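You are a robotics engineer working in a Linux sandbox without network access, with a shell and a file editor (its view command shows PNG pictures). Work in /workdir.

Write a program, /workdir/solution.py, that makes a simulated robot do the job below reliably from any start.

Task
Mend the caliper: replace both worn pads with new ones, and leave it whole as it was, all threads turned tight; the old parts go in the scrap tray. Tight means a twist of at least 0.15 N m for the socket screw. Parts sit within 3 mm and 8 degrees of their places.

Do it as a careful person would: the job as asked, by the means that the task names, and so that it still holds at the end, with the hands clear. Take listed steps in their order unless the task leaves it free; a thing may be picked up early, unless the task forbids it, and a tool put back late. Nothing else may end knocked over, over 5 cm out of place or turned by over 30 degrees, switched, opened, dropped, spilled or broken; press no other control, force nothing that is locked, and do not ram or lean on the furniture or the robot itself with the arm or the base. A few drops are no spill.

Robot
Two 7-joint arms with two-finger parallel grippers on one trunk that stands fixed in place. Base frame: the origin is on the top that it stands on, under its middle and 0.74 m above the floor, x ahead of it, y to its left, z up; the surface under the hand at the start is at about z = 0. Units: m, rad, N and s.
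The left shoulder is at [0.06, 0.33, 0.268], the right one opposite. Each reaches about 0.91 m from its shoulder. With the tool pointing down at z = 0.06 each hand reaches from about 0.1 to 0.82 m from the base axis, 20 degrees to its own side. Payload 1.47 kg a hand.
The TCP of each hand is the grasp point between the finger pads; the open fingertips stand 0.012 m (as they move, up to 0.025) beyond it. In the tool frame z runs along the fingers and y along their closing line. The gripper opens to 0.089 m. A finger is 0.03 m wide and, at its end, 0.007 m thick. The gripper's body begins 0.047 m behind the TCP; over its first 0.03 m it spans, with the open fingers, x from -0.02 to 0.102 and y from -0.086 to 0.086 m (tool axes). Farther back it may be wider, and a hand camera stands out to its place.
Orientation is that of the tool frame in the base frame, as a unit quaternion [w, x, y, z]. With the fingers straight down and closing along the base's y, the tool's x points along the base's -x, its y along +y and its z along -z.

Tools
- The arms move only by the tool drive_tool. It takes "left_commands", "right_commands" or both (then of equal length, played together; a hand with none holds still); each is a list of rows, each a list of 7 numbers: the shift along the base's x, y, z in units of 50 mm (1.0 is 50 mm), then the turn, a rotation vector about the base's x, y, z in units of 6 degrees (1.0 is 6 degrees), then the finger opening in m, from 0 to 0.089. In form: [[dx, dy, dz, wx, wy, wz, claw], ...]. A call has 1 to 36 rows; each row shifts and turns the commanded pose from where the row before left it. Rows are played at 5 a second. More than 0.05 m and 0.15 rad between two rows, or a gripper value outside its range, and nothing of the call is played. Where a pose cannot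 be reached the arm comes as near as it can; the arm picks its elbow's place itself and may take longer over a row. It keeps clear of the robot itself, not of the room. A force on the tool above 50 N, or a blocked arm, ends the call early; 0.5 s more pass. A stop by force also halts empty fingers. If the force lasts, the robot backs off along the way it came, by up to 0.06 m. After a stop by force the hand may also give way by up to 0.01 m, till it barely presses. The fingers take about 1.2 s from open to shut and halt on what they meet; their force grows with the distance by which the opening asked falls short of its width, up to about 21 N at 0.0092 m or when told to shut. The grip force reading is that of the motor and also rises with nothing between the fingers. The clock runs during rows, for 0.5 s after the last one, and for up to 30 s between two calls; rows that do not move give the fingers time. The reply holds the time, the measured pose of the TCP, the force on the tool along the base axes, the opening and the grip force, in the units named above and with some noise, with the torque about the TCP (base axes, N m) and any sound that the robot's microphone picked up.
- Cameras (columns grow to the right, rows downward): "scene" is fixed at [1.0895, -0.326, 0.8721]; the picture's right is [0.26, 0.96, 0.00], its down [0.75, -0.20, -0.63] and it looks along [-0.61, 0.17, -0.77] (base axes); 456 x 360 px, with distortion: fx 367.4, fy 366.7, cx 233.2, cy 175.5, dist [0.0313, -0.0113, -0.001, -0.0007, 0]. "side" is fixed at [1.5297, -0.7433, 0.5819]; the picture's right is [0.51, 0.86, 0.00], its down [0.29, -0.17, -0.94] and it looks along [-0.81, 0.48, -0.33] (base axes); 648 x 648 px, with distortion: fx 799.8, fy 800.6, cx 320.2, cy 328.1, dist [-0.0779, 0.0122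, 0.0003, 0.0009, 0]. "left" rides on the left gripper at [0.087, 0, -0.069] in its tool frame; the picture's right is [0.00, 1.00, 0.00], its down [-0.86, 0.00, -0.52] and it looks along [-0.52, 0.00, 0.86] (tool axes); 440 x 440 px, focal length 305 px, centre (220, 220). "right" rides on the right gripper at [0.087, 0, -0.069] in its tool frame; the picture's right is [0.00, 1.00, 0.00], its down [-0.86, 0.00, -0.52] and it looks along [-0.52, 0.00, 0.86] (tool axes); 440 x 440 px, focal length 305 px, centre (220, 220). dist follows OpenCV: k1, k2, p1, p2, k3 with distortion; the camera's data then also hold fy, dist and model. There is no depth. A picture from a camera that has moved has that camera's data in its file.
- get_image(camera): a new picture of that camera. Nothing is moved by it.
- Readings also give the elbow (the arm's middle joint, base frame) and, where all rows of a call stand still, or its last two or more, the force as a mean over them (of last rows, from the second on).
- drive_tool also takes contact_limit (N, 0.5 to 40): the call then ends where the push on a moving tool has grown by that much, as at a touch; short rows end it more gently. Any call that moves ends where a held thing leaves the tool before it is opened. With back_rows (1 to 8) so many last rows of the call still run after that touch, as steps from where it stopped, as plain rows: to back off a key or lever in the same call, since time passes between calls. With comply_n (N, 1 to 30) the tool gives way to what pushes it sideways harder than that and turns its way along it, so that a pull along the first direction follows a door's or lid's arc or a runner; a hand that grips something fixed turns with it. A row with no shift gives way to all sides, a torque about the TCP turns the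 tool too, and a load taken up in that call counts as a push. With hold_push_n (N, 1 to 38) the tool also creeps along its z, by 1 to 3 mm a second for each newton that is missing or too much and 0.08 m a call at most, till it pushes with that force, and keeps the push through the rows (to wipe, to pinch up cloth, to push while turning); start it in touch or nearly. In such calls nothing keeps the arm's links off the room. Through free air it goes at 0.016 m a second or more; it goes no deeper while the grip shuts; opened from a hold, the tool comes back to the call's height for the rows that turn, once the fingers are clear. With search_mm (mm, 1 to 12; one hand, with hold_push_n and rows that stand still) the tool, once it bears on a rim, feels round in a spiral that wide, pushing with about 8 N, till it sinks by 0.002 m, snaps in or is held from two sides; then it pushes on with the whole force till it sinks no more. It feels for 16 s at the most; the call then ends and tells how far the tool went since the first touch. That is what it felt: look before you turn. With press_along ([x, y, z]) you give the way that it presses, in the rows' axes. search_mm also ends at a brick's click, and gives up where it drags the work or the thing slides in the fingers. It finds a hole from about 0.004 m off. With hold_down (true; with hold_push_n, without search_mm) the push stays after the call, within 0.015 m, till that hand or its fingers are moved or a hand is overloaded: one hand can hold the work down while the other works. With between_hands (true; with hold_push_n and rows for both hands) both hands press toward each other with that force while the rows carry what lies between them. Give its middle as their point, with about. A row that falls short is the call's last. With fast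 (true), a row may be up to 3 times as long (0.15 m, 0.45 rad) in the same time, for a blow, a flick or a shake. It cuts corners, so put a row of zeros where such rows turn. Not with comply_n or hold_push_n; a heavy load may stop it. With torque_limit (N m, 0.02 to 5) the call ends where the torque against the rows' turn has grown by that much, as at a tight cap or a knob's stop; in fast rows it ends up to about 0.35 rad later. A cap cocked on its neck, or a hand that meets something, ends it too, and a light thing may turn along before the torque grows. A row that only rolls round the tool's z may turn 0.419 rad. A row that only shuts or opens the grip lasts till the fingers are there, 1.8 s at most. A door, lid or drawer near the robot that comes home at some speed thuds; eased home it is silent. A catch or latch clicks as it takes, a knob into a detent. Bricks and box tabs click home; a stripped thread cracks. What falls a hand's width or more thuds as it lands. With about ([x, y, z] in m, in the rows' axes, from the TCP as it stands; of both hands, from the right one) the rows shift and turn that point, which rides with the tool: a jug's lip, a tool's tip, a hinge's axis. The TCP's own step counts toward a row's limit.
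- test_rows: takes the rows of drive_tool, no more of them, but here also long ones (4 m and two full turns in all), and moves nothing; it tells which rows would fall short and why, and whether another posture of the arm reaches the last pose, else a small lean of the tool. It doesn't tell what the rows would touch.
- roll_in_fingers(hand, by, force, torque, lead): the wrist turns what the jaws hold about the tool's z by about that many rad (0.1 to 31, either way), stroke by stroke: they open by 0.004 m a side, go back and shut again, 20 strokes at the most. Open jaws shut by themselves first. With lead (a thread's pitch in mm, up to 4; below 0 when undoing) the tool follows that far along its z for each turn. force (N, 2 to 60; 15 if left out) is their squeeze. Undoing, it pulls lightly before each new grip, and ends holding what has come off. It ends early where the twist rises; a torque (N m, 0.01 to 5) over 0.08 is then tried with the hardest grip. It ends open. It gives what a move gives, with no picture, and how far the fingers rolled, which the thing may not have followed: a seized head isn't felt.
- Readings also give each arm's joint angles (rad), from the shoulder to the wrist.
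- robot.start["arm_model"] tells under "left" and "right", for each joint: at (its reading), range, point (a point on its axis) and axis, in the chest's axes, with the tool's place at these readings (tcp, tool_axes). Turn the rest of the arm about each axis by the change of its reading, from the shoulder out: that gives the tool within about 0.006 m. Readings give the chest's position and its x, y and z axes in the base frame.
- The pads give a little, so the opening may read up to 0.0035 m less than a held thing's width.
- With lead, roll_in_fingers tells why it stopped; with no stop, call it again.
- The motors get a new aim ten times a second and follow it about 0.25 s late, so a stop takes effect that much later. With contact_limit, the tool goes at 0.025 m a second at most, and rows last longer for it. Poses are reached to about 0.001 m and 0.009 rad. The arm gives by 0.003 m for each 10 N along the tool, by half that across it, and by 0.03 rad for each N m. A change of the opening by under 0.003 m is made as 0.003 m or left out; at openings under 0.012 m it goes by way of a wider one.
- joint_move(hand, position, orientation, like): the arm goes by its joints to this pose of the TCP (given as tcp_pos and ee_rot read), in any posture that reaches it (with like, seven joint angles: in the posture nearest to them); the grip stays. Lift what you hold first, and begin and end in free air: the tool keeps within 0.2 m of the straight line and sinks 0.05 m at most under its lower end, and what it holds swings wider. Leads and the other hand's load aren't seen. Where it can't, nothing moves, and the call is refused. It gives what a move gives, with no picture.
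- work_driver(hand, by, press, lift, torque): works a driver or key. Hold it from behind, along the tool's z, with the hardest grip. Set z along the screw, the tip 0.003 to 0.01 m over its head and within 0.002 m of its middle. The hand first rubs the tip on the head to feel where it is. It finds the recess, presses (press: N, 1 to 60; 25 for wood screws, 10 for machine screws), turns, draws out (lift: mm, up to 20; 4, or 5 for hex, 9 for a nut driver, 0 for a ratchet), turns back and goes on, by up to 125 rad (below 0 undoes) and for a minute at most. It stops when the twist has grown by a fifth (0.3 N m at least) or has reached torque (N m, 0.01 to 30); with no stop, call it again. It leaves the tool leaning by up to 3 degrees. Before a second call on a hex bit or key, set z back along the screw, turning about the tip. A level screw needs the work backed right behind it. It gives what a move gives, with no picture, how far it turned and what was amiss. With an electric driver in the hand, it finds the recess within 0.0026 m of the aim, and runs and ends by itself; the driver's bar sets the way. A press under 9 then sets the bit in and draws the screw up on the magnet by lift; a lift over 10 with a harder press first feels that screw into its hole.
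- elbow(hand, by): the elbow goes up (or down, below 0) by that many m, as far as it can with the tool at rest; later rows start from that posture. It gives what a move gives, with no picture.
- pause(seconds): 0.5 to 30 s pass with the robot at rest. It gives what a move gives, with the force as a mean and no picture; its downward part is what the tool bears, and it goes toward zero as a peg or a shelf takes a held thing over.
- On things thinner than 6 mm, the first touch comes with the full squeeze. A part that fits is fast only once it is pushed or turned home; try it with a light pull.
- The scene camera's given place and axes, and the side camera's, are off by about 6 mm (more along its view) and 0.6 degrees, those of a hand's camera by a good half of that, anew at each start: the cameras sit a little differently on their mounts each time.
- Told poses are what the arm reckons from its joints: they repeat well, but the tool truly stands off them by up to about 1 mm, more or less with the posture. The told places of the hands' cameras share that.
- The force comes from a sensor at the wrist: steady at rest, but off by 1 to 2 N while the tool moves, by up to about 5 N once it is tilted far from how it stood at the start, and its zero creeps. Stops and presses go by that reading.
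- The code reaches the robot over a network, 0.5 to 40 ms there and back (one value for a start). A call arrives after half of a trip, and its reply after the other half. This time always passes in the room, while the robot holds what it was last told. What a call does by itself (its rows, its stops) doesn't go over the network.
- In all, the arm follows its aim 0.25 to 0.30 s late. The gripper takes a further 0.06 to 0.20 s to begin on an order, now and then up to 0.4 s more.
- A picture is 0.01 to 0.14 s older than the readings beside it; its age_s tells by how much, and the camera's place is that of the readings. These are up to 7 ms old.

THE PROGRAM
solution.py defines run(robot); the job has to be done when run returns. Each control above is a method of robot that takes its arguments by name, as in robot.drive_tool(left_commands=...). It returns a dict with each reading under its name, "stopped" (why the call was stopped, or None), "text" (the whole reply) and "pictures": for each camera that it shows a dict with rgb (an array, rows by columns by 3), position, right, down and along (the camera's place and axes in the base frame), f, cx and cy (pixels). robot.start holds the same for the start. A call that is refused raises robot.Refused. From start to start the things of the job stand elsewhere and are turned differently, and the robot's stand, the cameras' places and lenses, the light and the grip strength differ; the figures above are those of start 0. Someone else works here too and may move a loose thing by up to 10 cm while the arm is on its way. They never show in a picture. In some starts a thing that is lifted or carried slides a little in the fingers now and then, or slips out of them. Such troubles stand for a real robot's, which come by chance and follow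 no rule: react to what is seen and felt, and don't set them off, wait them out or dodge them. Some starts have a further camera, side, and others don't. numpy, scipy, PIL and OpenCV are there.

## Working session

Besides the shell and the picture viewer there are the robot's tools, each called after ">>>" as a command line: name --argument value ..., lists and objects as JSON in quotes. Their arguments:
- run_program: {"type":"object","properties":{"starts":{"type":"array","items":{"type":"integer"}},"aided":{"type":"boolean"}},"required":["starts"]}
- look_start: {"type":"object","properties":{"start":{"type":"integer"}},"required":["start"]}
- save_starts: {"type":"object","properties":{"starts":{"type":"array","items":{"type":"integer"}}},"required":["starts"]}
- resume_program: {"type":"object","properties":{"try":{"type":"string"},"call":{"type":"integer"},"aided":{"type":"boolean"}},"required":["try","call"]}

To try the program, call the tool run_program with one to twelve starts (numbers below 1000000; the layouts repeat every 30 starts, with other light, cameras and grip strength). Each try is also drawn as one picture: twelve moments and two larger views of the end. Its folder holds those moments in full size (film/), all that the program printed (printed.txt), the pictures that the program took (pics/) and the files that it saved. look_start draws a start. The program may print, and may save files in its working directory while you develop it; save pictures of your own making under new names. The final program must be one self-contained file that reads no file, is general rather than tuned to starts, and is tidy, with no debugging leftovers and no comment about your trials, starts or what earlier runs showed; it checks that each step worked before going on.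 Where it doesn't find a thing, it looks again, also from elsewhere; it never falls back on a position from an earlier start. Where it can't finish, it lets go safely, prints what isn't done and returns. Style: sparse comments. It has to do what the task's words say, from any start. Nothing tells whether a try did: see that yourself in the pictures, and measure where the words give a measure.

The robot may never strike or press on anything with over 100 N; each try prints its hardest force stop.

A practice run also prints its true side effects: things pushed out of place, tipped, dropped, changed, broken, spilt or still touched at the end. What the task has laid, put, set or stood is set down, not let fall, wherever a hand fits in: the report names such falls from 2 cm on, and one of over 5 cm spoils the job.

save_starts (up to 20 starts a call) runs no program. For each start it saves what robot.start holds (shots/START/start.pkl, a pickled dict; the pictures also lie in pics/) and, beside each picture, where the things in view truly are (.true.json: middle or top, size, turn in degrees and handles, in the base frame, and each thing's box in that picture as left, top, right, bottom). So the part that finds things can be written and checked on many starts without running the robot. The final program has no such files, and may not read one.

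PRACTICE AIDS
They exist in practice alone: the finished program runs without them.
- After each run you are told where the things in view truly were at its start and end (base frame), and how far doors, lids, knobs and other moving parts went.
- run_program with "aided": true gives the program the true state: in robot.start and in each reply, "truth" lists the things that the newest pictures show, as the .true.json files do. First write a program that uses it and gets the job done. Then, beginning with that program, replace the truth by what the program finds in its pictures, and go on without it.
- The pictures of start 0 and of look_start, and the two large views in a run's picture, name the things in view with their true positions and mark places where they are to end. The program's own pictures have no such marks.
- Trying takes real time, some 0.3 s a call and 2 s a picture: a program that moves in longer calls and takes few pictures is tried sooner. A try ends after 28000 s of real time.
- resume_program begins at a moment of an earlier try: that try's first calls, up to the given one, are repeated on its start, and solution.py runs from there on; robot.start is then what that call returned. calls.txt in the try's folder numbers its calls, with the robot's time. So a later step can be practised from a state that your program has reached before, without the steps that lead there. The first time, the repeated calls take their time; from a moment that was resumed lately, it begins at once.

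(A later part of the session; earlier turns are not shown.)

```bash
cd /workdir && wc -l src/*.py && cat src/10_head.py src/20_shapes.py
```

```text
  118 src/10_head.py
  165 src/20_shapes.py
  242 src/30_vision.py
  181 src/40_arm.py
  272 src/50_bench.py
  265 src/60_handling.py
  210 src/65_keeping.py
  197 src/70_screws.py
  120 src/80_job.py
 1770 total
"""Replaces both brake pads of a caliper: screws, bar, springs and pads out, then all back in."""
import copy
import itertools
from collections import namedtuple
from contextlib import suppress
from functools import cache, cached_property, partial

import cv2
import numpy as np
from scipy.optimize import least_squares
from scipy.spatial.transform import Rotation

X, Y, Z = np.eye(3)
MM = 0.001
rad = np.radians
norm = np.linalg.norm


# ---------------------------------------------------------------- poses

def turn(vector):
    return cv2.Rodrigues(np.asarray(vector, float))[0]


def turn_of(R):
    return Rotation.from_matrix(R[:3, :3]).as_rotvec()


def pose(p=(0, 0, 0), R=None):
    T = np.eye(4)
    T[:3, 3] = p
    if R is not None:
        T[:3, :3] = R
    return T


def spin(vector):
    return pose(R=turn(vector))


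def flat(x, y, yaw, z=0.0):
    return pose((x, y, z), turn(Z * yaw))


def inv(T):
    return pose(-T[:3, :3].T @ T[:3, 3], T[:3, :3].T)


def at(T, points):
    return np.asarray(points, float) @ T[:3, :3].T + T[:3, 3]


def yaw_of(T):
    return np.arctan2(T[1, 0], T[0, 0])


def wrap(angle):
    return (angle + np.pi) % (2 * np.pi) - np.pi


def nudged(T, twist):
    """T shifted by twist[:3] and turned by twist[3:] about its own origin, in the outer axes."""
    return pose(T[:3, 3] + twist[:3], turn(twist[3:]) @ T[:3, :3])


def gap_between(A, B):
    return np.r_[B[:3, 3] - A[:3, 3], turn_of(B[:3, :3] @ A[:3, :3].T)]


def raised(T, height):
    return pose(Z * height) @ T


def upright(T):
    return T[2, 2] > np.cos(rad(12))


DOWN = np.diag([-1.0, 1.0, -1.0, 1.0])
CORNERS = np.array(list(itertools.product((-1, 1), repeat=3)))


def box(x0, x1, y0, y1, z0, z1):
    """A box from its bounds in mm, as (pose of its middle, half sizes)."""
    lo, hi = np.array([x0, y0, z0]) * MM, np.array([x1, y1, z1]) * MM
    return pose((lo + hi) / 2), np.abs(hi - lo) / 2


def placed(T, boxes):
    return [(T @ B, half) for B, half in boxes]


def grown(boxes, margin):
    return [(B, half + margin) for B, half in boxes]


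def in_boxes(boxes, points):
    """The points in each box's own frame (box, axis, point), and the boxes' half sizes."""
    frames, halves = (np.array(column) for column in zip(*boxes))
    back = frames[:, :3, :3].transpose(0, 2, 1)
    return back @ np.transpose(points) - back @ frames[:, :3, 3:], halves[..., None]


def clearance(balls, boxes):
    """The least gap between any of the balls (x, y, z, radius) and any of the boxes."""
    points, halves = in_boxes(boxes, balls[:, :3])
    d = np.abs(points) - halves
    return (norm(np.maximum(d, 0), axis=1) + np.minimum(d.max(1), 0) - balls[:, 3]).min()


def hidden(eye, points, boxes):
    """Which points lie behind one of the boxes, seen from eye."""
    local, halves = in_boxes(boxes, np.vstack([eye, points]))
    eye, rays = local[..., :1], local[..., 1:] - local[..., :1] + 1e-12
    halves = np.maximum(halves - 0.6 * MM, 0.1 * MM)
    a, b = (-halves - eye) / rays, (halves - eye) / rays
    near, far = np.minimum(a, b).max(1), np.maximum(a, b).min(1)
    return ((near < far) & (near < 1) & (far > 0)).any(0)


# ---------------------------------------------------------------- shapes (mm)

def line(a, b, count, aside=0.0):
    """Points on a straight edge, each with the edge's direction and how far aside it shows, from wherever it is seen."""
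    a, b = np.array(a, float), np.array(b, float)
    along = (b - a) / norm(b - a)
    return np.c_[np.linspace(a + 1.2 * along, b - 1.2 * along, count), np.tile(np.r_[along, aside], (count, 1))]


def rod(bottom, top, radius, count):
    return np.vstack([line((0, 0, bottom), (0, 0, top), count, aside) for aside in (-radius, radius)])


def outline(corners, counts):
    return np.vstack([line(a, b, n) for a, b, n in zip(corners, corners[1:], counts) if n])


def frame(x, y, z, nx, ny):
    return outline([(-x, -y, z), (x, -y, z), (x, y, z), (-x, y, z), (-x, -y, z)], (nx, ny, nx, ny))


def ring(x, y, z, radius, count=16):
    c, s = np.cos(np.arange(count) * 2 * np.pi / count), np.sin(np.arange(count) * 2 * np.pi / count)
    return np.c_[x + radius * c, y + radius * s, z + 0 * c, -s, c, 0 * c, 0 * c]


def mirrored(axes, *edges):
    edges = np.vstack(edges)
    for axis in axes:
        edges = np.vstack([edges, edges * (1 - 2 * (np.arange(7) % 3 == 'xy'.index(axis)))])
    return edges


def twinned(axes, *blocks):
    blocks = list(blocks)
    for k in (2 * 'xy'.index(axis) for axis in axes):
        blocks += [b[:k] + (-b[k + 1], -b[k]) + b[k + 2:] for b in blocks if b[k] != -b[k + 1]]
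    return blocks


# bounds of hue (degrees), saturation and brightness against the bench's
TINTS = {
    'red': ((-8, 10), (0.42, 2), (0.15, 9)),
    'orange': ((13, 26), (0.55, 2), (0.5, 9)),
    'yellow': ((38, 56), (0.45, 2), (0.6, 9)),
    'wood': ((25, 37), (0.3, 0.65), (0.3, 9)),
    'brown': ((11, 25), (0.42, 0.75), (0.15, 1.05)),
    'blue': ((212, 240), (0.35, 2), (0.12, 9)),
    'slate': ((195, 235), (0.08, 0.4), (0.15, 0.8)),
    'black': ((-99, 399), (-1, 0.3), (-1, 0.62)),
    'white': ((-99, 399), (-1, 0.14), (1.1, 9)),
}
TINT = {name: k for k, name in enumerate(TINTS)}


class Shape:
    """Boxes for clearance and hiding, sharp edges for fitting and coloured dots for searching."""

    def __init__(self, blocks, edges, pitch=8.0):
        self.boxes = [box(*b[:6]) for b in blocks]
        self.edges = np.vstack(edges) * [MM, MM, MM, 1, 1, 1, MM]
        self.corners = np.vstack([at(B, CORNERS * half) for B, half in self.boxes])
        self.middle = (self.corners.min(0) + self.corners.max(0)) / 2
        dots = [np.zeros((0, 4))]
        for b in (b for b in blocks if len(b) > 6):
            lo, hi = np.array(b[0:6:2], float), np.array(b[1:6:2], float)
            counts = np.maximum(np.round((hi - lo) / pitch), 1).astype(int)
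            grid = [l + (h - l) * (np.arange(n) + 0.5) / n for l, h, n in zip(lo, hi, counts)]
            for axis, bound in itertools.product(range(3), (lo, hi)):
                face = grid[:axis] + [[bound[axis]]] + grid[axis + 1:]
                dots.append(list(itertools.product(*face, [TINT[b[6]]])))
        dots = np.vstack(dots)
        self.dots, self.tints = dots[:, :3] * MM, dots[:, 3].astype(int)

    def joined(self, other, T):
        """This shape with another one standing at T in it."""
        both = copy.copy(self)
        both.boxes = self.boxes + placed(T, other.boxes)
        moved = np.c_[at(T, other.edges[:, :3]), other.edges[:, 3:6] @ T[:3, :3].T, other.edges[:, 6]]
        both.edges = np.vstack([self.edges, moved])
        both.dots, both.tints = np.vstack([self.dots, at(T, other.dots)]), np.r_[self.tints, other.tints]
        return both

    def lying(self, angle):
        """The pose in which it rests with its middle over the origin, tipped about its x by that many degrees."""
        T = spin(X * rad(angle)) @ pose(-self.middle)
        return raised(T, -at(T, self.corners)[:, 2].min())


def pad_shape(tint, lining):
    """Origin under the middle of the back plate; the lining faces +y."""
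    plate = outline([(0, 2.5, 68), (15, 2.5, 68), (15, 2.5, 52), (52, 2.5, 52), (52, 2.5, 0), (0, 2.5, 0)],
                    (5, 4, 10, 12, 10))
    return Shape(
        [(-52, 52, -2.5, 2.5, 0, 52, tint), (-15, 15, -2.5, 2.5, 52, 68, tint), (-42, 42, 2.5, lining, 3, 49)],
        [mirrored('xy', plate),
         mirrored('x', outline([(1, lining, 49), (42.2, lining, 49), (42.2, lining, 3), (1, lining, 3)], (8, 6, 4)))], 5.0)


# x runs along the pads and y along the bar; the origin is on the bench
CALIPER = Shape(
    twinned('xy', (-127, 127, -80, 80, 0, 6, 'slate'), (-96, 96, -58, 58, 6, 36, 'slate'),
            (-81, 81, 30, 49, 30, 84.5, 'red'), (55, 81, -30, 30, 30, 84.5, 'red'),
            (20, 52, 49, 68, 42, 74, 'red'), (-17, 17, 45, 76, 45, 108.8, 'red'),
            (14, 17, 45, 76, 108.8, 114.6), (-17, 17, 73, 76, 108.8, 114.6),
            (43.2, 54.6, -20.3, 20.3, 40, 85.3), (-43, 43, -9, 9, 30, 72), (66, 76, 33, 43, 84, 100)),
    [mirrored('x', outline([(43.2, -20.3, 85.3), (54.6, -20.3, 85.3), (54.6, 20.3, 85.3), (43.2, 20.3, 85.3),
                            (43.2, -20.3, 85.3)], (5, 14, 5, 14)), line((81.7, -36, 84.1), (81.7, 36, 84.1), 16)),
     mirrored('xy', line((20, 49.5, 84.1), (68, 49.5, 84.1), 10), line((17, 46, 114.6), (17, 74, 114.6), 10)),
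     mirrored('y', line((-50, 29.7, 85.1), (50, 29.7, 85.1), 20), line((-13, 76, 114.6), (13, 76, 114.6), 10),
              ring(0, 58, 108.8, 4.7))], 14.0)
BAR = Shape(
    twinned('y', (-12, 12, -71, 71, 0, 11.3, 'black'), (-12, 12, -32, 32, 11.3, 19.5, 'black'),
            (-12, 12, 32, 37, 11.3, 15.4)),
    [mirrored('xy', outline([(0, 32.1, 19.5), (12, 32.1, 19.5), (12, 0, 19.5)], (4, 10)),
              outline([(0, 42, 11.3), (12, 42, 11.3), (12, 71, 11.3), (0, 71, 11.3)], (4, 8, 4)),
              outline([(12, 0, 0), (12, 71, 0), (0, 71, 0)], (12, 4)))])
SCREW = Shape([(-4.6, 4.6, -4.6, 4.6, 0, 8), (-2.8, 2.8, -2.8, 2.8, -20, 0)],
              [ring(0, 0, 8, 6.4, 20), ring(0, 0, 0, 6.4, 12), rod(0, 8, 6.4, 3), rod(-20, 0, 3.9, 8)])
SPRING = Shape(
    twinned('x', (-17.6, 17.6, -5.2, 5.2, 0, 18), (17.6, 40, -6.6, 6.6, -0.4, 1.2)),
    [frame(17.6, 5.25, 18, 10, 4), mirrored('y', line((-17, 5.25, 0), (17, 5.25, 0), 6)),
     mirrored('xy', outline([(17.6, 5.25, 18), (17.6, 5.25, 1.2), (17.6, 6.6, 1.2), (40.1, 6.6, 1.2), (40.1, 0, 1.2)],
                            (5, 0, 7, 3)))])
WORN_PAD, NEW_PAD = pad_shape('brown', 7.5), pad_shape('blue', 13.8)
# origin at the tip; the handle lies along x
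KEY = Shape(
    [(-34.5, 34.5, -5, 5, 79, 90), (-31, 31, -8.8, 8.8, 79, 90, 'yellow'), (-31, 31, -5, 5, 75, 95, 'yellow'),
     (-2.6, 2.6, -2.6, 2.6, 0, 75)],
    [frame(31.3, 5.05, 95, 18, 6), rod(1, 60, 3.25, 14),
     mirrored('y', line((-31, 9, 90.4), (31, 9, 90.4), 16), line((-31, 9, 78.7), (31, 9, 78.7), 10),
              line((-31, 5, 74.6), (31, 5, 74.6), 10)),
     mirrored('x', line((35, -5, 90.4), (35, 5, 90.4), 6), line((35, -5, 78.7), (35, 5, 78.7), 6),
              line((3, -2.3, 0), (3, 2.3, 0), 6))], 6.0)
HOLDER = Shape(
    [(-65.8, 65.8, -24.9, 24.9, 0, 35.8, 'wood')],
    [frame(65.9, 25, 35.8, 20, 10), frame(65.9, 25, 0, 12, 6),
     ring(-35, 0, 35.8, 5.1, 12), ring(11.4, 0, 35.8, 5.4, 12), ring(47.2, 0, 35.8, 5.4, 12)], 12.0)
RACK = Shape(
    twinned('xy', (-66, 66, 34.7, 48, 0, 25.8, 'wood'), (-66, 66, -14.7, 14.7, 0, 25.8, 'wood'),
            (54.3, 66, 14.7, 34.7, 0, 25.8, 'wood'), (-66, 66, -48, 48, 0, 5.8)),
    [frame(66.1, 48.1, 25.8, 20, 16), frame(66.1, 48.1, 0, 12, 10),
     mirrored('y', frame(54.3, 10, 25.8, 14, 5) + [0, 24.7, 0, 0, 0, 0, 0])], 12.0)
TRAY = Shape(
    twinned('xy', (-85, 85, -85, 85, 0, 4, 'orange'), (-85, 85, 80, 85, 4, 30, 'orange'),
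            (80, 85, -80, 80, 4, 30, 'orange')),
    [frame(85, 85, 30, 20, 20), frame(85, 85, 0, 12, 12)], 22.0)
BOARD = Shape(
    [(-210, 210, 0, 4, 0, 302), (-190, -115, 0, 0, 158, 178, 'red'), (-75, 25, 0, 0, 25, 52, 'red'),
     (72, 88, 0, 0, 25, 95, 'red'), (165, 180, 0, 0, 25, 95, 'red'), (30, 200, 0, 0, 275, 295, 'white'),
     (-200, 200, 0, 0, 132, 148, 'white'), (42, 66, 0, 0, 10, 120, 'white'), (186, 206, 0, 0, 10, 120, 'white')],
    [outline([(-210, 0, 0), (210, 0, 0), (210, 0, 302), (-210, 0, 302), (-210, 0, 0)], (30, 24, 30, 24))], 14.0)
LEAFLET = Shape([(-210, 210, -92, 96, 0, 2), (-3, 3, -20, 80, 0, 120)],
                [line((-210, -92, 0), (210, -92, 0), 2)]).joined(
    BOARD, pose((0, -0.096, 0.003), turn(X * -0.524)))

BAR_SEAT = pose((0, 0, 0.109))
SCREWS_IN_BAR = [pose((0, s * 0.058, 0.011)) for s in (-1, 1)]
LOOSE_HEADS = [box(*b) for b in twinned('y', (-8, 8, 50, 66, 11, 30))]
SPRING_SEATS = [pose((0, s * 0.0241, 0.09)) for s in (-1, 1)]
PAD_SEATS = [flat(0, -0.0243, 0, 0.038), flat(0, 0.0243, np.pi, 0.038)]
NEW_PAD_SEATS = [T @ pose(Y * -0.4 * MM) for T in PAD_SEATS]
PADS_IN_RACK = [pose((0, s * 0.0247 - 0.00625, 0.0058), turn(X * -0.075)) for s in (-1, 1)]
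KEY_IN_HOLDER = flat(-0.035, 0, np.pi / 2, 0.006)
```

```bash
cd /workdir && cat src/40_arm.py src/60_handling.py
```

```text
# ---------------------------------------------------------------- the arm

class Trouble(Exception):
    """A step did not work."""


class Stuck(Trouble):
    """A part does not come out of its place."""


OPEN = 0.089
ROBOT = [box(-55, 55, -55, 55, 0, 150), box(-70, 25, -25, 25, 150, 500), box(-140, 0, -25, 25, 500, 1000),
         box(-10, 130, 260, 400, 0, 330), box(-10, 130, -400, -260, 0, 330)]


def tip_at(opening):
    """How far the fingertips stand beyond the TCP."""
    return np.interp(opening, (0.025, 0.04, 0.06, 0.075, 0.089), (0.0253, 0.0243, 0.0214, 0.0177, 0.0125))


@cache
def hand_balls(opening):
    """Balls that fill the fingers, the gripper's body and the camera, in the tool frame."""
    side, tip = opening / 2 / MM, tip_at(opening) / MM
    finger = [(x, side + 3.3, tip - up, 3.2) for x in (-11.7, -6, 0, 6, 11.7) for up in (3.2, 8, 13)]
    finger += [(x, side + 6, tip - up, 6) for x in (-9, 0, 9) for up in (21, 29, 37)]
    finger += [(x, side + y, tip - up, r) for x in (-6, 6) for y, up, r in ((10, 46, 10), (17, 54, 10), (24, 62, 11))]
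    finger += [(0, side / 2 + 32, -60, 20), (0, 25, -85, 32)]
    body = [(0, 0, -125, 52), (0, 0, -175, 47), (83, 0, -82, 30), (60, 0, -110, 28)]
    return np.array(finger + [(x, -y, z, r) for x, y, z, r in finger] + body) * MM


def finger_boxes(opening):
    side, tip = opening / 2 / MM, tip_at(opening) / MM
    blocks = twinned('y', (-17, 17, side - 1.5, side + 9, tip - 45, tip + 1.5),
                     (-17, 17, side, side + 14, tip - 45, tip - 13), (-18, 18, side - 6, side + 40, -80, tip - 37))
    return [box(*b) for b in blocks]


def balls_at(T, balls):
    return np.c_[at(T, balls[:, :3]), balls[:, 3]]


class Arm:
    """One arm: its readings, its kinematics and its moves."""

    def __init__(self, robot, side):
        self.robot, self.side = robot, side
        model = robot.start['arm_model'][side]
        chest = pose(robot.start['chest position'], np.transpose(robot.start['chest axes']))
        self.zero, self.limits = np.array(model['at']), np.array(model['range'])
        self.points, self.axes = at(chest, model['point']), np.array(model['axis']) @ chest[:3, :3].T
        self.axes /= norm(self.axes, axis=1, keepdims=True)
        self.shoulder = self.points[1]
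        self.mount = np.eye(4)
        self.note(robot.start)
        self.home, self.aim, self.claw = self.pose, self.pose, OPEN

    def note(self, reply):
        def reading(name):
            return np.array(reply[f'{self.side}_{name}'], float)

        self.pose = pose(reading('tcp_pos'), Rotation.from_quat(np.roll(reading('ee_rot'), -1)).as_matrix())
        self.joints, self.opening = reading('joint angles'), float(reading('opening'))
        self.force = reading('mean force' if f'{self.side}_mean force' in reply else 'wrist_force')
        self.moment = reading('moment')
        self.stopped = reply['stopped']
        return reply

    def chain(self, joints):
        """The tool's pose and each joint's point and axis at these angles."""
        T, points, axes = np.eye(4), [], []
        for point, axis, angle in zip(self.points, self.axes, joints - self.zero):
            points.append(T[:3, :3] @ point + T[:3, 3])
            axes.append(T[:3, :3] @ axis)
            R = turn(axis * angle)
            T = T @ pose(point - R @ point, R)
        return T @ self.home, np.array(points), np.array(axes)

    def posture(self, T, seed=None, roll=2.7):
        """Joint angles for the pose T with the elbow up and room to every limit, or None."""
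        wrist = at(T, -0.247 * Z) - self.shoulder
        if norm(wrist) > 0.73:
            return None
        if seed is None:
            heading = np.arctan2(wrist[1], wrist[0]) * self.axes[0, 2]
            for bend in (0.8, -0.9):
                seed = np.array([heading, 2 * norm(wrist) - 0.8, 0, 3.4 - 2.8 * norm(wrist), 0, bend, 0])
                own, _, axes = self.chain(seed)
                seed[6] = yaw_of(inv(own) @ T) * (axes[6] @ own[:3, 2])
                joints = self.posture(T, seed, roll)
                if joints is not None:
                    break
            return joints
        joints = np.array(seed, float)
        for _ in range(30):
            own, points, axes = self.chain(joints)
            miss = gap_between(own, T) * [1, 1, 1, 0.3, 0.3, 0.3]
            J = np.vstack([np.cross(axes, own[:3, 3] - points).T, 0.3 * axes.T, 0.01 * np.eye(7)[2]])
            step = np.linalg.solve(J.T @ J + 1e-5 * np.eye(7), J.T @ np.r_[miss, -0.01 * joints[2]])
            joints += step / max(1, norm(step) / 0.5)
            if norm(step) < 0.005:
                break
        joints[6] = wrap(joints[6])
        lo, hi = self.limits.T + [[0.06], [-0.06]]
        good = norm(miss) < 0.002 and (joints > lo).all() and (joints < hi).all()
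        return joints if good and abs(joints[6]) < roll and joints[3] > 0.7 else None

    def link_balls(self, joints):
        tool, points, axes = self.chain(joints)
        wrist, flange = points[4], at(tool, -0.247 * Z)
        root = wrist - axes[4] * (axes[4] @ (wrist - points[3]))
        bracket = self.shoulder - np.sign(self.shoulder[1]) * axes[1] * 0.085
        out = (points[2] - self.shoulder) * 0.42
        way = [bracket, bracket + out, self.shoulder + out, points[2], points[3], root, wrist, flange]
        radii = (0.05, 0.05, 0.051, 0.078, 0.07, 0.058, 0.066)
        return tool, np.array([np.r_[a + (b - a) * k / 4, r] for a, b, r in zip(way, way[1:], radii) for k in range(5)])

    def jump(self, T, joints):
        """Goes by the joints to the pose T in the given posture."""
        middle = (self.joints + joints) / 2
        if norm(self.chain(middle)[0][:3, 3] - (self.pose + T)[:3, 3] / 2) > 0.17:
            self.jump(self.chain(middle)[0], middle)
            if self.stopped:
                return
        quaternion = np.roll(Rotation.from_matrix(T[:3, :3]).as_quat(), 1)
        try:
            self.note(self.robot.joint_move(hand=self.side, position=T[:3, 3].tolist(),
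                                            orientation=quaternion.tolist(), like=list(map(float, joints))))
            self.aim = self.pose if self.stopped else T
        except self.robot.Refused:
            way = [self.aim] + [self.chain(between)[0] for between in np.linspace(self.joints, joints, 12)[1:-1]] + [T]
            self.play([step for A, B in zip(way, way[1:]) for step in self.leg(A, B)])

    def play(self, steps, **options):
        """Plays steps, each a pose and an opening. True if nothing stopped them."""
        for first in range(0, len(steps), 36):
            poses, claws = zip(*steps[first:first + 36])
            rows = [(gap_between(A, B) / np.repeat([0.05, rad(6)], 3)).tolist() + [float(claw)]
                    for A, B, claw in zip((self.aim,) + poses, poses, claws)]
            self.note(self.robot.drive_tool(**{f'{self.side}_commands': rows}, **options))
            self.aim, self.claw = poses[-1], claws[-1]
            if self.stopped:
                self.aim = self.pose
                return False
        return True

    def leg(self, A, B, step=0.035, claw=None):
        """Steps on the straight way from A to B."""
        gap = gap_between(A, B)
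        count = int(np.ceil(max(norm(gap[:3]) / step, norm(gap[3:]) / 0.14, 1e-6) - 1e-9))
        return [(nudged(A, gap * k / count), self.claw if claw is None else claw) for k in range(1, count + 1)]

    def roll(self, A, angle, step=0.4):
        """Steps that turn A about the upright through its TCP."""
        count = int(np.ceil(abs(angle) / step))
        return [(nudged(A, np.r_[0, 0, 0, 0, 0, angle * k / count]), self.claw) for k in range(1, count + 1)]

    def move(self, T, step=0.035, claw=None, **options):
        return self.play(self.leg(self.aim, T, step, claw), **options)

    def grip(self, claw):
        return self.play([(self.aim, claw)] * 2)

    def rest(self):
        return self.play([(self.aim, self.claw)] * 3)

    def settle(self, T, point, within):
        """Trims the arm's pose until a point that rides with the tool is where T puts it."""
        for _ in range(4):
            miss = at(T, point) - at(self.pose, point)
            if norm(miss[:2]) < within or norm(miss) > 0.006:
                break
            trace('  settle', miss * 1000)
            self.aim = pose(at(self.pose, point) - at(self.aim, point)) @ self.aim
            self.play([(T, self.claw)] * 2)

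    def view(self):
        picture = self.robot.get_image(camera=self.side)['pictures'][self.side]
        return View(picture, self.mount, placed(self.pose, finger_boxes(self.opening)))

# ---------------------------------------------------------------- picking and placing

Grip = namedtuple('Grip', 'tool point width claw cost')
HOVER, NEAR = 0.09, 0.032
IN_PLACE = spread_of(1.5, 1.5, 0.4, 0.1, 0.1, 0.7)
FUMBLES = np.array([(0, 0, 0), (0, 0, 0), (1, 0, 0), (-1, 0, 0), (0, 1, 0), (0, -1, 0),
                    (1, 1, 0), (-1, -1, 0), (1, -1, 0), (-1, 1, 0)]) * 1.2 * MM


def grips(height, closing, width, depth, leans, cost=0.0):
    """Grips round a point on a part's z, closing along its 'x' or 'y', leaning about the closing line."""
    found = []
    for flip, lean in itertools.product((0, np.pi), sorted({s * rad(a) for a in leans for s in (-1, 1)})):
        tip = (depth - 4 * abs(np.sin(lean))) * MM
        tool = (flat(0, 0, flip + (closing == 'x') * np.pi / 2, height * MM) @ DOWN @ spin(Y * lean)
                @ pose((0.0108 * np.sin(lean), 0, tip - tip_at(width * MM))))
        found.append(Grip(tool, Z * height * MM, width * MM, (width + 9) * MM, cost + abs(lean) + 2 * lean ** 2))
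    return found


PAD_GRIPS = grips(61, 'x', 30, 6.5, (0, 10, 20, 30, 45)) + grips(62, 'y', 5, 6.5, (0, 8, 15, 23, 32, 42), 0.6)
GRIPS = {
    BAR: grips(13, 'x', 24, 8, (0, 10, 20)),
    SPRING: grips(11, 'x', 35, 7, (0, 10, 20, 45)) + grips(12, 'y', 10.5, 6.5, (0, 10), 0.6),
    WORN_PAD: PAD_GRIPS,
    NEW_PAD: PAD_GRIPS,
    KEY: grips(85, 'y', 18, 16, (0, 10, 20)),
}


def over(T, height):
    """The tool pose T drawn back upward, square to its closing line."""
    way = Z - T[:3, 1] * T[2, 1]
    return pose(way / norm(way) * height) @ T


class Handler(Bench):
    """Takes parts and sets them down, looking before each touch."""

    def locate(self, thing, view):
        """Finds a thing again in a fresh picture, and looks further if it has been moved. True if it had been."""
        before = thing.pose
        if thing.name == 'caliper':
            T, share = sight(thing.shape, before, view, IN_PLACE, self.boxes(thing))
            if share > 0.4:
                self.shift(thing, T)
            return False
        carried = [t for t in self.things.values() if t.base is thing and t.shape is not WORN_PAD]
        shape, others = thing.shape, self.boxes(thing, *carried)
        for part in carried:
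            shape = shape.joined(part.shape, inv(before) @ part.pose)
        T, share = sight(shape, before, view, STANDING, others)
        trace('locate', thing.name, share, gap_between(before, T))
        views = [view]
        while share < 0.55:
            turns = np.arange(-40, 41, 8) if len(views) < 3 else np.arange(0, 360, 8)
            _, T = search(shape, yawed(before, turns), views[-2:], 0.125, others)
            T, share = refine(shape, T, views[-1:], STANDING, others)
            trace('searched', thing.name, share, gap_between(before, T))
            if share < 0.55:
                self.rise(0.2)
                view = self.look(before[:3, 3], 0.33, views) if len(views) < 4 else None
                if view is None and thing.shape in GRIPS:
                    self.lose(thing, 'is not where it was')
                if view is None:
                    raise Trouble(f'the {thing.name} is not to be found')
                views.append(view)
        for twin in self.things.values():
            if twin is not thing and twin.shape is thing.shape and norm((twin.pose - T)[:3, 3]) < 0.01:
                twin.pose = before
        self.shift(thing, T)
        moved = gap_between(before, T)
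        return norm(moved[:3]) > 0.025 or norm(moved[3:]) > 0.2

    def reaches(self, T, grip):
        """How awkward it is to come down to the tool pose T with this grip; None if that can't be done."""
        balls = np.vstack([hand_balls(grip.claw), hand_balls(grip.width + MM)])
        if T[2, 2] > -0.4 or (balls[:, :3] @ T[2, :3] - balls[:, 3]).min() < -T[2, 3]:
            return None
        low = self.arm.posture(T)
        high = None if low is None else self.arm.posture(over(T, HOVER), low)
        if high is None:
            return None
        hands = np.vstack([balls_at(over(T, h), balls) for h in (0, 0.008, 0.02, 0.045, HOVER)])
        links = np.vstack([self.arm.link_balls(joints)[1] for joints in (low, high)])
        if min(clearance(np.vstack([hands, links]), self.obstacles() + ROBOT[:3]), clearance(hands, ROBOT[3:])) < 0:
            return None
        both = np.array([low, high])
        strains = [0.95 - both[:, 3].min(), 2 * (both[:, 3].max() - 2.75), np.abs(both[:, 4]).max() - 1,
                   -0.6 - both[:, 5].min(), -1.5 * (T[2, 0] + 0.2)]
        return 0.05 * low[6] ** 2 + np.maximum(strains, 0).sum()

    def plan(self, part, places, choice):
        """The best grip that suits the part where it is and at one of the places (cost, pose), with that place."""
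        start, best = part.pose, (np.inf, None, None)
        starts = [(grip, 0 if part is self.held else self.reaches(start @ grip.tool, grip)) for grip in choice]
        pairs = [(grip.cost + effort + cost, grip, T) for grip, effort in starts if effort is not None
                 for cost, T in places]
        for cost, grip, T in sorted(pairs, key=lambda pair: pair[0]):
            if cost >= best[0]:
                break
            cost += 0.5 * max((T @ grip.tool - grip.tool)[2, 2], 0)
            if cost < best[0]:
                part.pose = T
                effort = self.reaches(T @ grip.tool, grip)
                if effort is not None and cost + effort < best[0]:
                    best = cost + effort, grip, T
        part.pose = start
        return best[1:]

    def inspect(self, part, view):
        """Finds a part in a fresh picture. True if it is not where it was thought to be."""
        if part.base is None:
            return self.locate(part, view)
        if self.locate(part.root(), view):
            return True
        T, share = sight(part.shape, part.pose, view, spread_of(1.2, 1.2, 0.5, 1, 0.5, 1), self.boxes(part))
        trace('inspect', part.name, share, gap_between(part.pose, T))
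        if share < 0.3:
            self.lose(part, 'is not in its place')
        if share > 0.45:
            part.pose = T
        return False

    def take(self, part, places, choice=None):
        """Picks a part up with a grip that suits one of the places, and gives that place."""
        arm, choice = self.arm, GRIPS[part.shape] if choice is None else choice
        for _ in range(5):
            grip, place = self.plan(part, places(), choice)
            if grip is None:
                raise Trouble(f'no grip suits the {part.name}')
            trace('take', part.name, grip.width, np.round(grip.tool[:3, 2], 2), place[:3, 3])
            self.travel(over(part.pose @ grip.tool, HOVER), grip.claw)
            for height in (HOVER,) if part.root().name == 'caliper' else (HOVER, NEAR):
                T = part.pose @ grip.tool
                if height < HOVER:
                    self.approach(over(T, height), over(T, HOVER), grip.claw)
                if self.inspect(part, arm.view()):
                    break
            else:
                if self.pinch(part.pose @ grip.tool, grip):
                    self.lift(part, grip)
                    return place
                choice = [other._replace(cost=other.cost + 0.6 * (other is grip)) for other in choice]
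            self.rise(T[2, 3] + HOVER)
        self.lose(part, 'could not be gripped')

    def pinch(self, T, grip):
        """Comes down to the tool pose T and shuts the fingers. True if they then stand at the grip's width."""
        arm = self.arm
        self.approach(over(T, NEAR), over(T, HOVER), grip.claw)
        arm.settle(over(T, NEAR), Z * 0.02, 0.6 * MM)
        there = arm.move(T, 0.004, contact_limit=7)
        if not there and norm(gap_between(arm.pose, T)[:3]) < 1.8 * MM:
            there = arm.move(over(arm.pose, MM))
        if there and arm.grip(0) and -0.004 < arm.opening - grip.width < 0.002:
            return True
        trace('missed', arm.stopped, arm.opening, gap_between(arm.pose, T), arm.force)
        arm.grip(grip.claw)
        arm.move(over(T, NEAR))
        return False

    def lift(self, part, grip):
        arm = self.arm
        seen = inv(arm.pose) @ part.pose
        slide = gap_between(inv(grip.tool), seen)
        self.held, self.hold, self.grasp = part, nudged(inv(grip.tool), slide * [1, 0, 1, 0, 1, 0]), grip
        start = arm.aim
        trace('gripped', arm.opening, slide, arm.force)
        if not arm.move(raised(start, 0.028), 0.004, contact_limit=12):
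            trace('lift stopped', arm.stopped, arm.force)
            self.check_hold()
            arm.move(start, 0.004, contact_limit=12)
            self.release(part.base)
            raise Stuck(f'the {part.name} does not come free')
        part.base = None
        arm.move(raised(start, HOVER), 0.021)
        self.check_move()

    def gauge(self, view):
        """Looks whether the part has slid in the fingers, and if so how it lies now. True if it has swung far."""
        arm, part, point = self.arm, self.held, self.grasp.point
        T = arm.pose @ self.hold
        across = arm.pose[:3, 1]
        along = np.cross(across, Z) / norm(np.cross(across, Z))
        axes = pose(at(T, point), np.c_[along, across, np.cross(along, across)])
        fitted, share = refine(part.shape, T, [view], spread_of(0.4, 0.3, 1.5, 0.4, 1, 0.4), axes=axes)
        to_beat = share + 0.08
        for swing in sorted(range(-80, 81, 4), key=abs):
            if share > 0.74 or swing == -16 and share > 0.58:
                break
            _, slid = scan(part.shape, [axes @ spin(Y * rad(swing)) @ inv(axes) @ T],
                           grid(along, Z, 0.0075, 0.75 * MM) - Z * 0.003, [view], blur=0.5 * MM)
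            slid, better = refine(part.shape, slid, [view], spread_of(1.5, 0.5, 1.5, 0.7, 2, 0.7), axes=axes)
            if better > to_beat:
                trace('gauge wide', swing, share, better, gap_between(T, slid))
                fitted, share, to_beat = slid, better, better + 0.03
        swung = norm(gap_between(T, fitted)[3:]) > 0.09
        # a part may sag or swing in the fingers, but it does not climb
        climbed = (at(fitted, point) - at(arm.pose @ inv(self.grasp.tool), point))[2]
        if climbed > 1.2 * MM and not swung:
            fitted, _ = refine(part.shape, raised(fitted, -climbed), [view], spread_of(1.5, 0.5, 0.02, 0.7, 2, 0.7), axes=axes)
        change = gap_between(inv(axes) @ T, inv(axes) @ fitted)
        trace('gauge', part.name, share, change, arm.opening, climbed)
        if share > 0.4 and (np.abs(change) > spread_of(1.5, 1.5, 1.5, 1.5, 1.2, 1.5)).any():
            trace('SLID')
            self.hold = inv(arm.pose) @ fitted
        return share > 0.4 and swung

    def tool_for(self, target):
        """The tool pose that brings the held part to target, if the arm has room there."""
        T = target @ inv(self.hold)
        joints = self.arm.posture(T, roll=2.9)
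        if joints is None or self.room([joints], self.arm.opening) < -0.002:
            raise Trouble(f'there is no room to set the {self.held.name} down as it is held')
        return T

    def lower(self, target, entry):
        """Brings the held part down to target by feel, from entry above it. Gives how far short it stopped."""
        arm = self.arm
        T = self.tool_for(target)
        self.approach(raised(T, entry), raised(T, entry + 0.012))
        arm.settle(raised(T, entry), self.hold[:3, 3], 0.45 * MM)
        marks = [(entry - 0.012, 0.0015), (0.006, 0.004), (-0.004, 0.001)] if entry > 0.025 else [(-0.004, 0.001)]
        steps, last = [], arm.aim
        for height, step in marks:
            steps += arm.leg(last, raised(T, height), step)
            last = raised(T, height)
        arm.play(steps, contact_limit=5)
        self.check_hold()
        short = (arm.pose @ self.hold)[2, 3] - target[2, 3]
        trace('lowered', self.held.name, short, arm.stopped, arm.force, gap_between(target, arm.pose @ self.hold))
        return short

    def release(self, base):
        arm, part = self.arm, self.held
        part.pose, part.base, self.held = arm.pose @ self.hold, base, None
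        arm.grip(self.grasp.claw)
        arm.play(arm.leg(arm.aim, raised(arm.aim, 0.02), 0.01) + arm.leg(raised(arm.aim, 0.02), raised(arm.aim, HOVER)))
        self.check_move()
        if base and base.shape is CALIPER:
            self.inspect(part, arm.view())

    def put(self, base, place, entry, slack=3.5 * MM):
        """Sets the held part down at a place in base's frame, or on the bench if there is no base."""
        arm, part = self.arm, self.held
        part.seats += [(base, place)] if base else []
        for attempt, offset in enumerate(FUMBLES):
            for _ in range(3):
                self.travel(raised(self.tool_for(base.pose @ place if base else place), entry + 0.012))
                view = arm.view()
                swung = self.gauge(view)
                if base and base.shape is TRAY:
                    place, swung = pose(place[:3, 3], (inv(base.pose) @ arm.pose @ self.hold)[:3, :3]), False
                if not swung and not (base and self.locate(base, view)):
                    break
            target = (base.pose @ place if base else place) @ pose(offset)
            short = self.lower(target, entry)
            if not base and short < slack:
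                self.hold = inv(arm.pose) @ raised(arm.pose @ self.hold, -short)
            if short < slack and (part.shape is not KEY or not base or attempt > 2 or not self.locate(base, arm.view())):
                return self.release(base)
            self.rise((target @ inv(self.hold))[2, 3] + entry + 0.012, 0.01)
        raise Trouble(f'the {part.name} does not go into its place')
```

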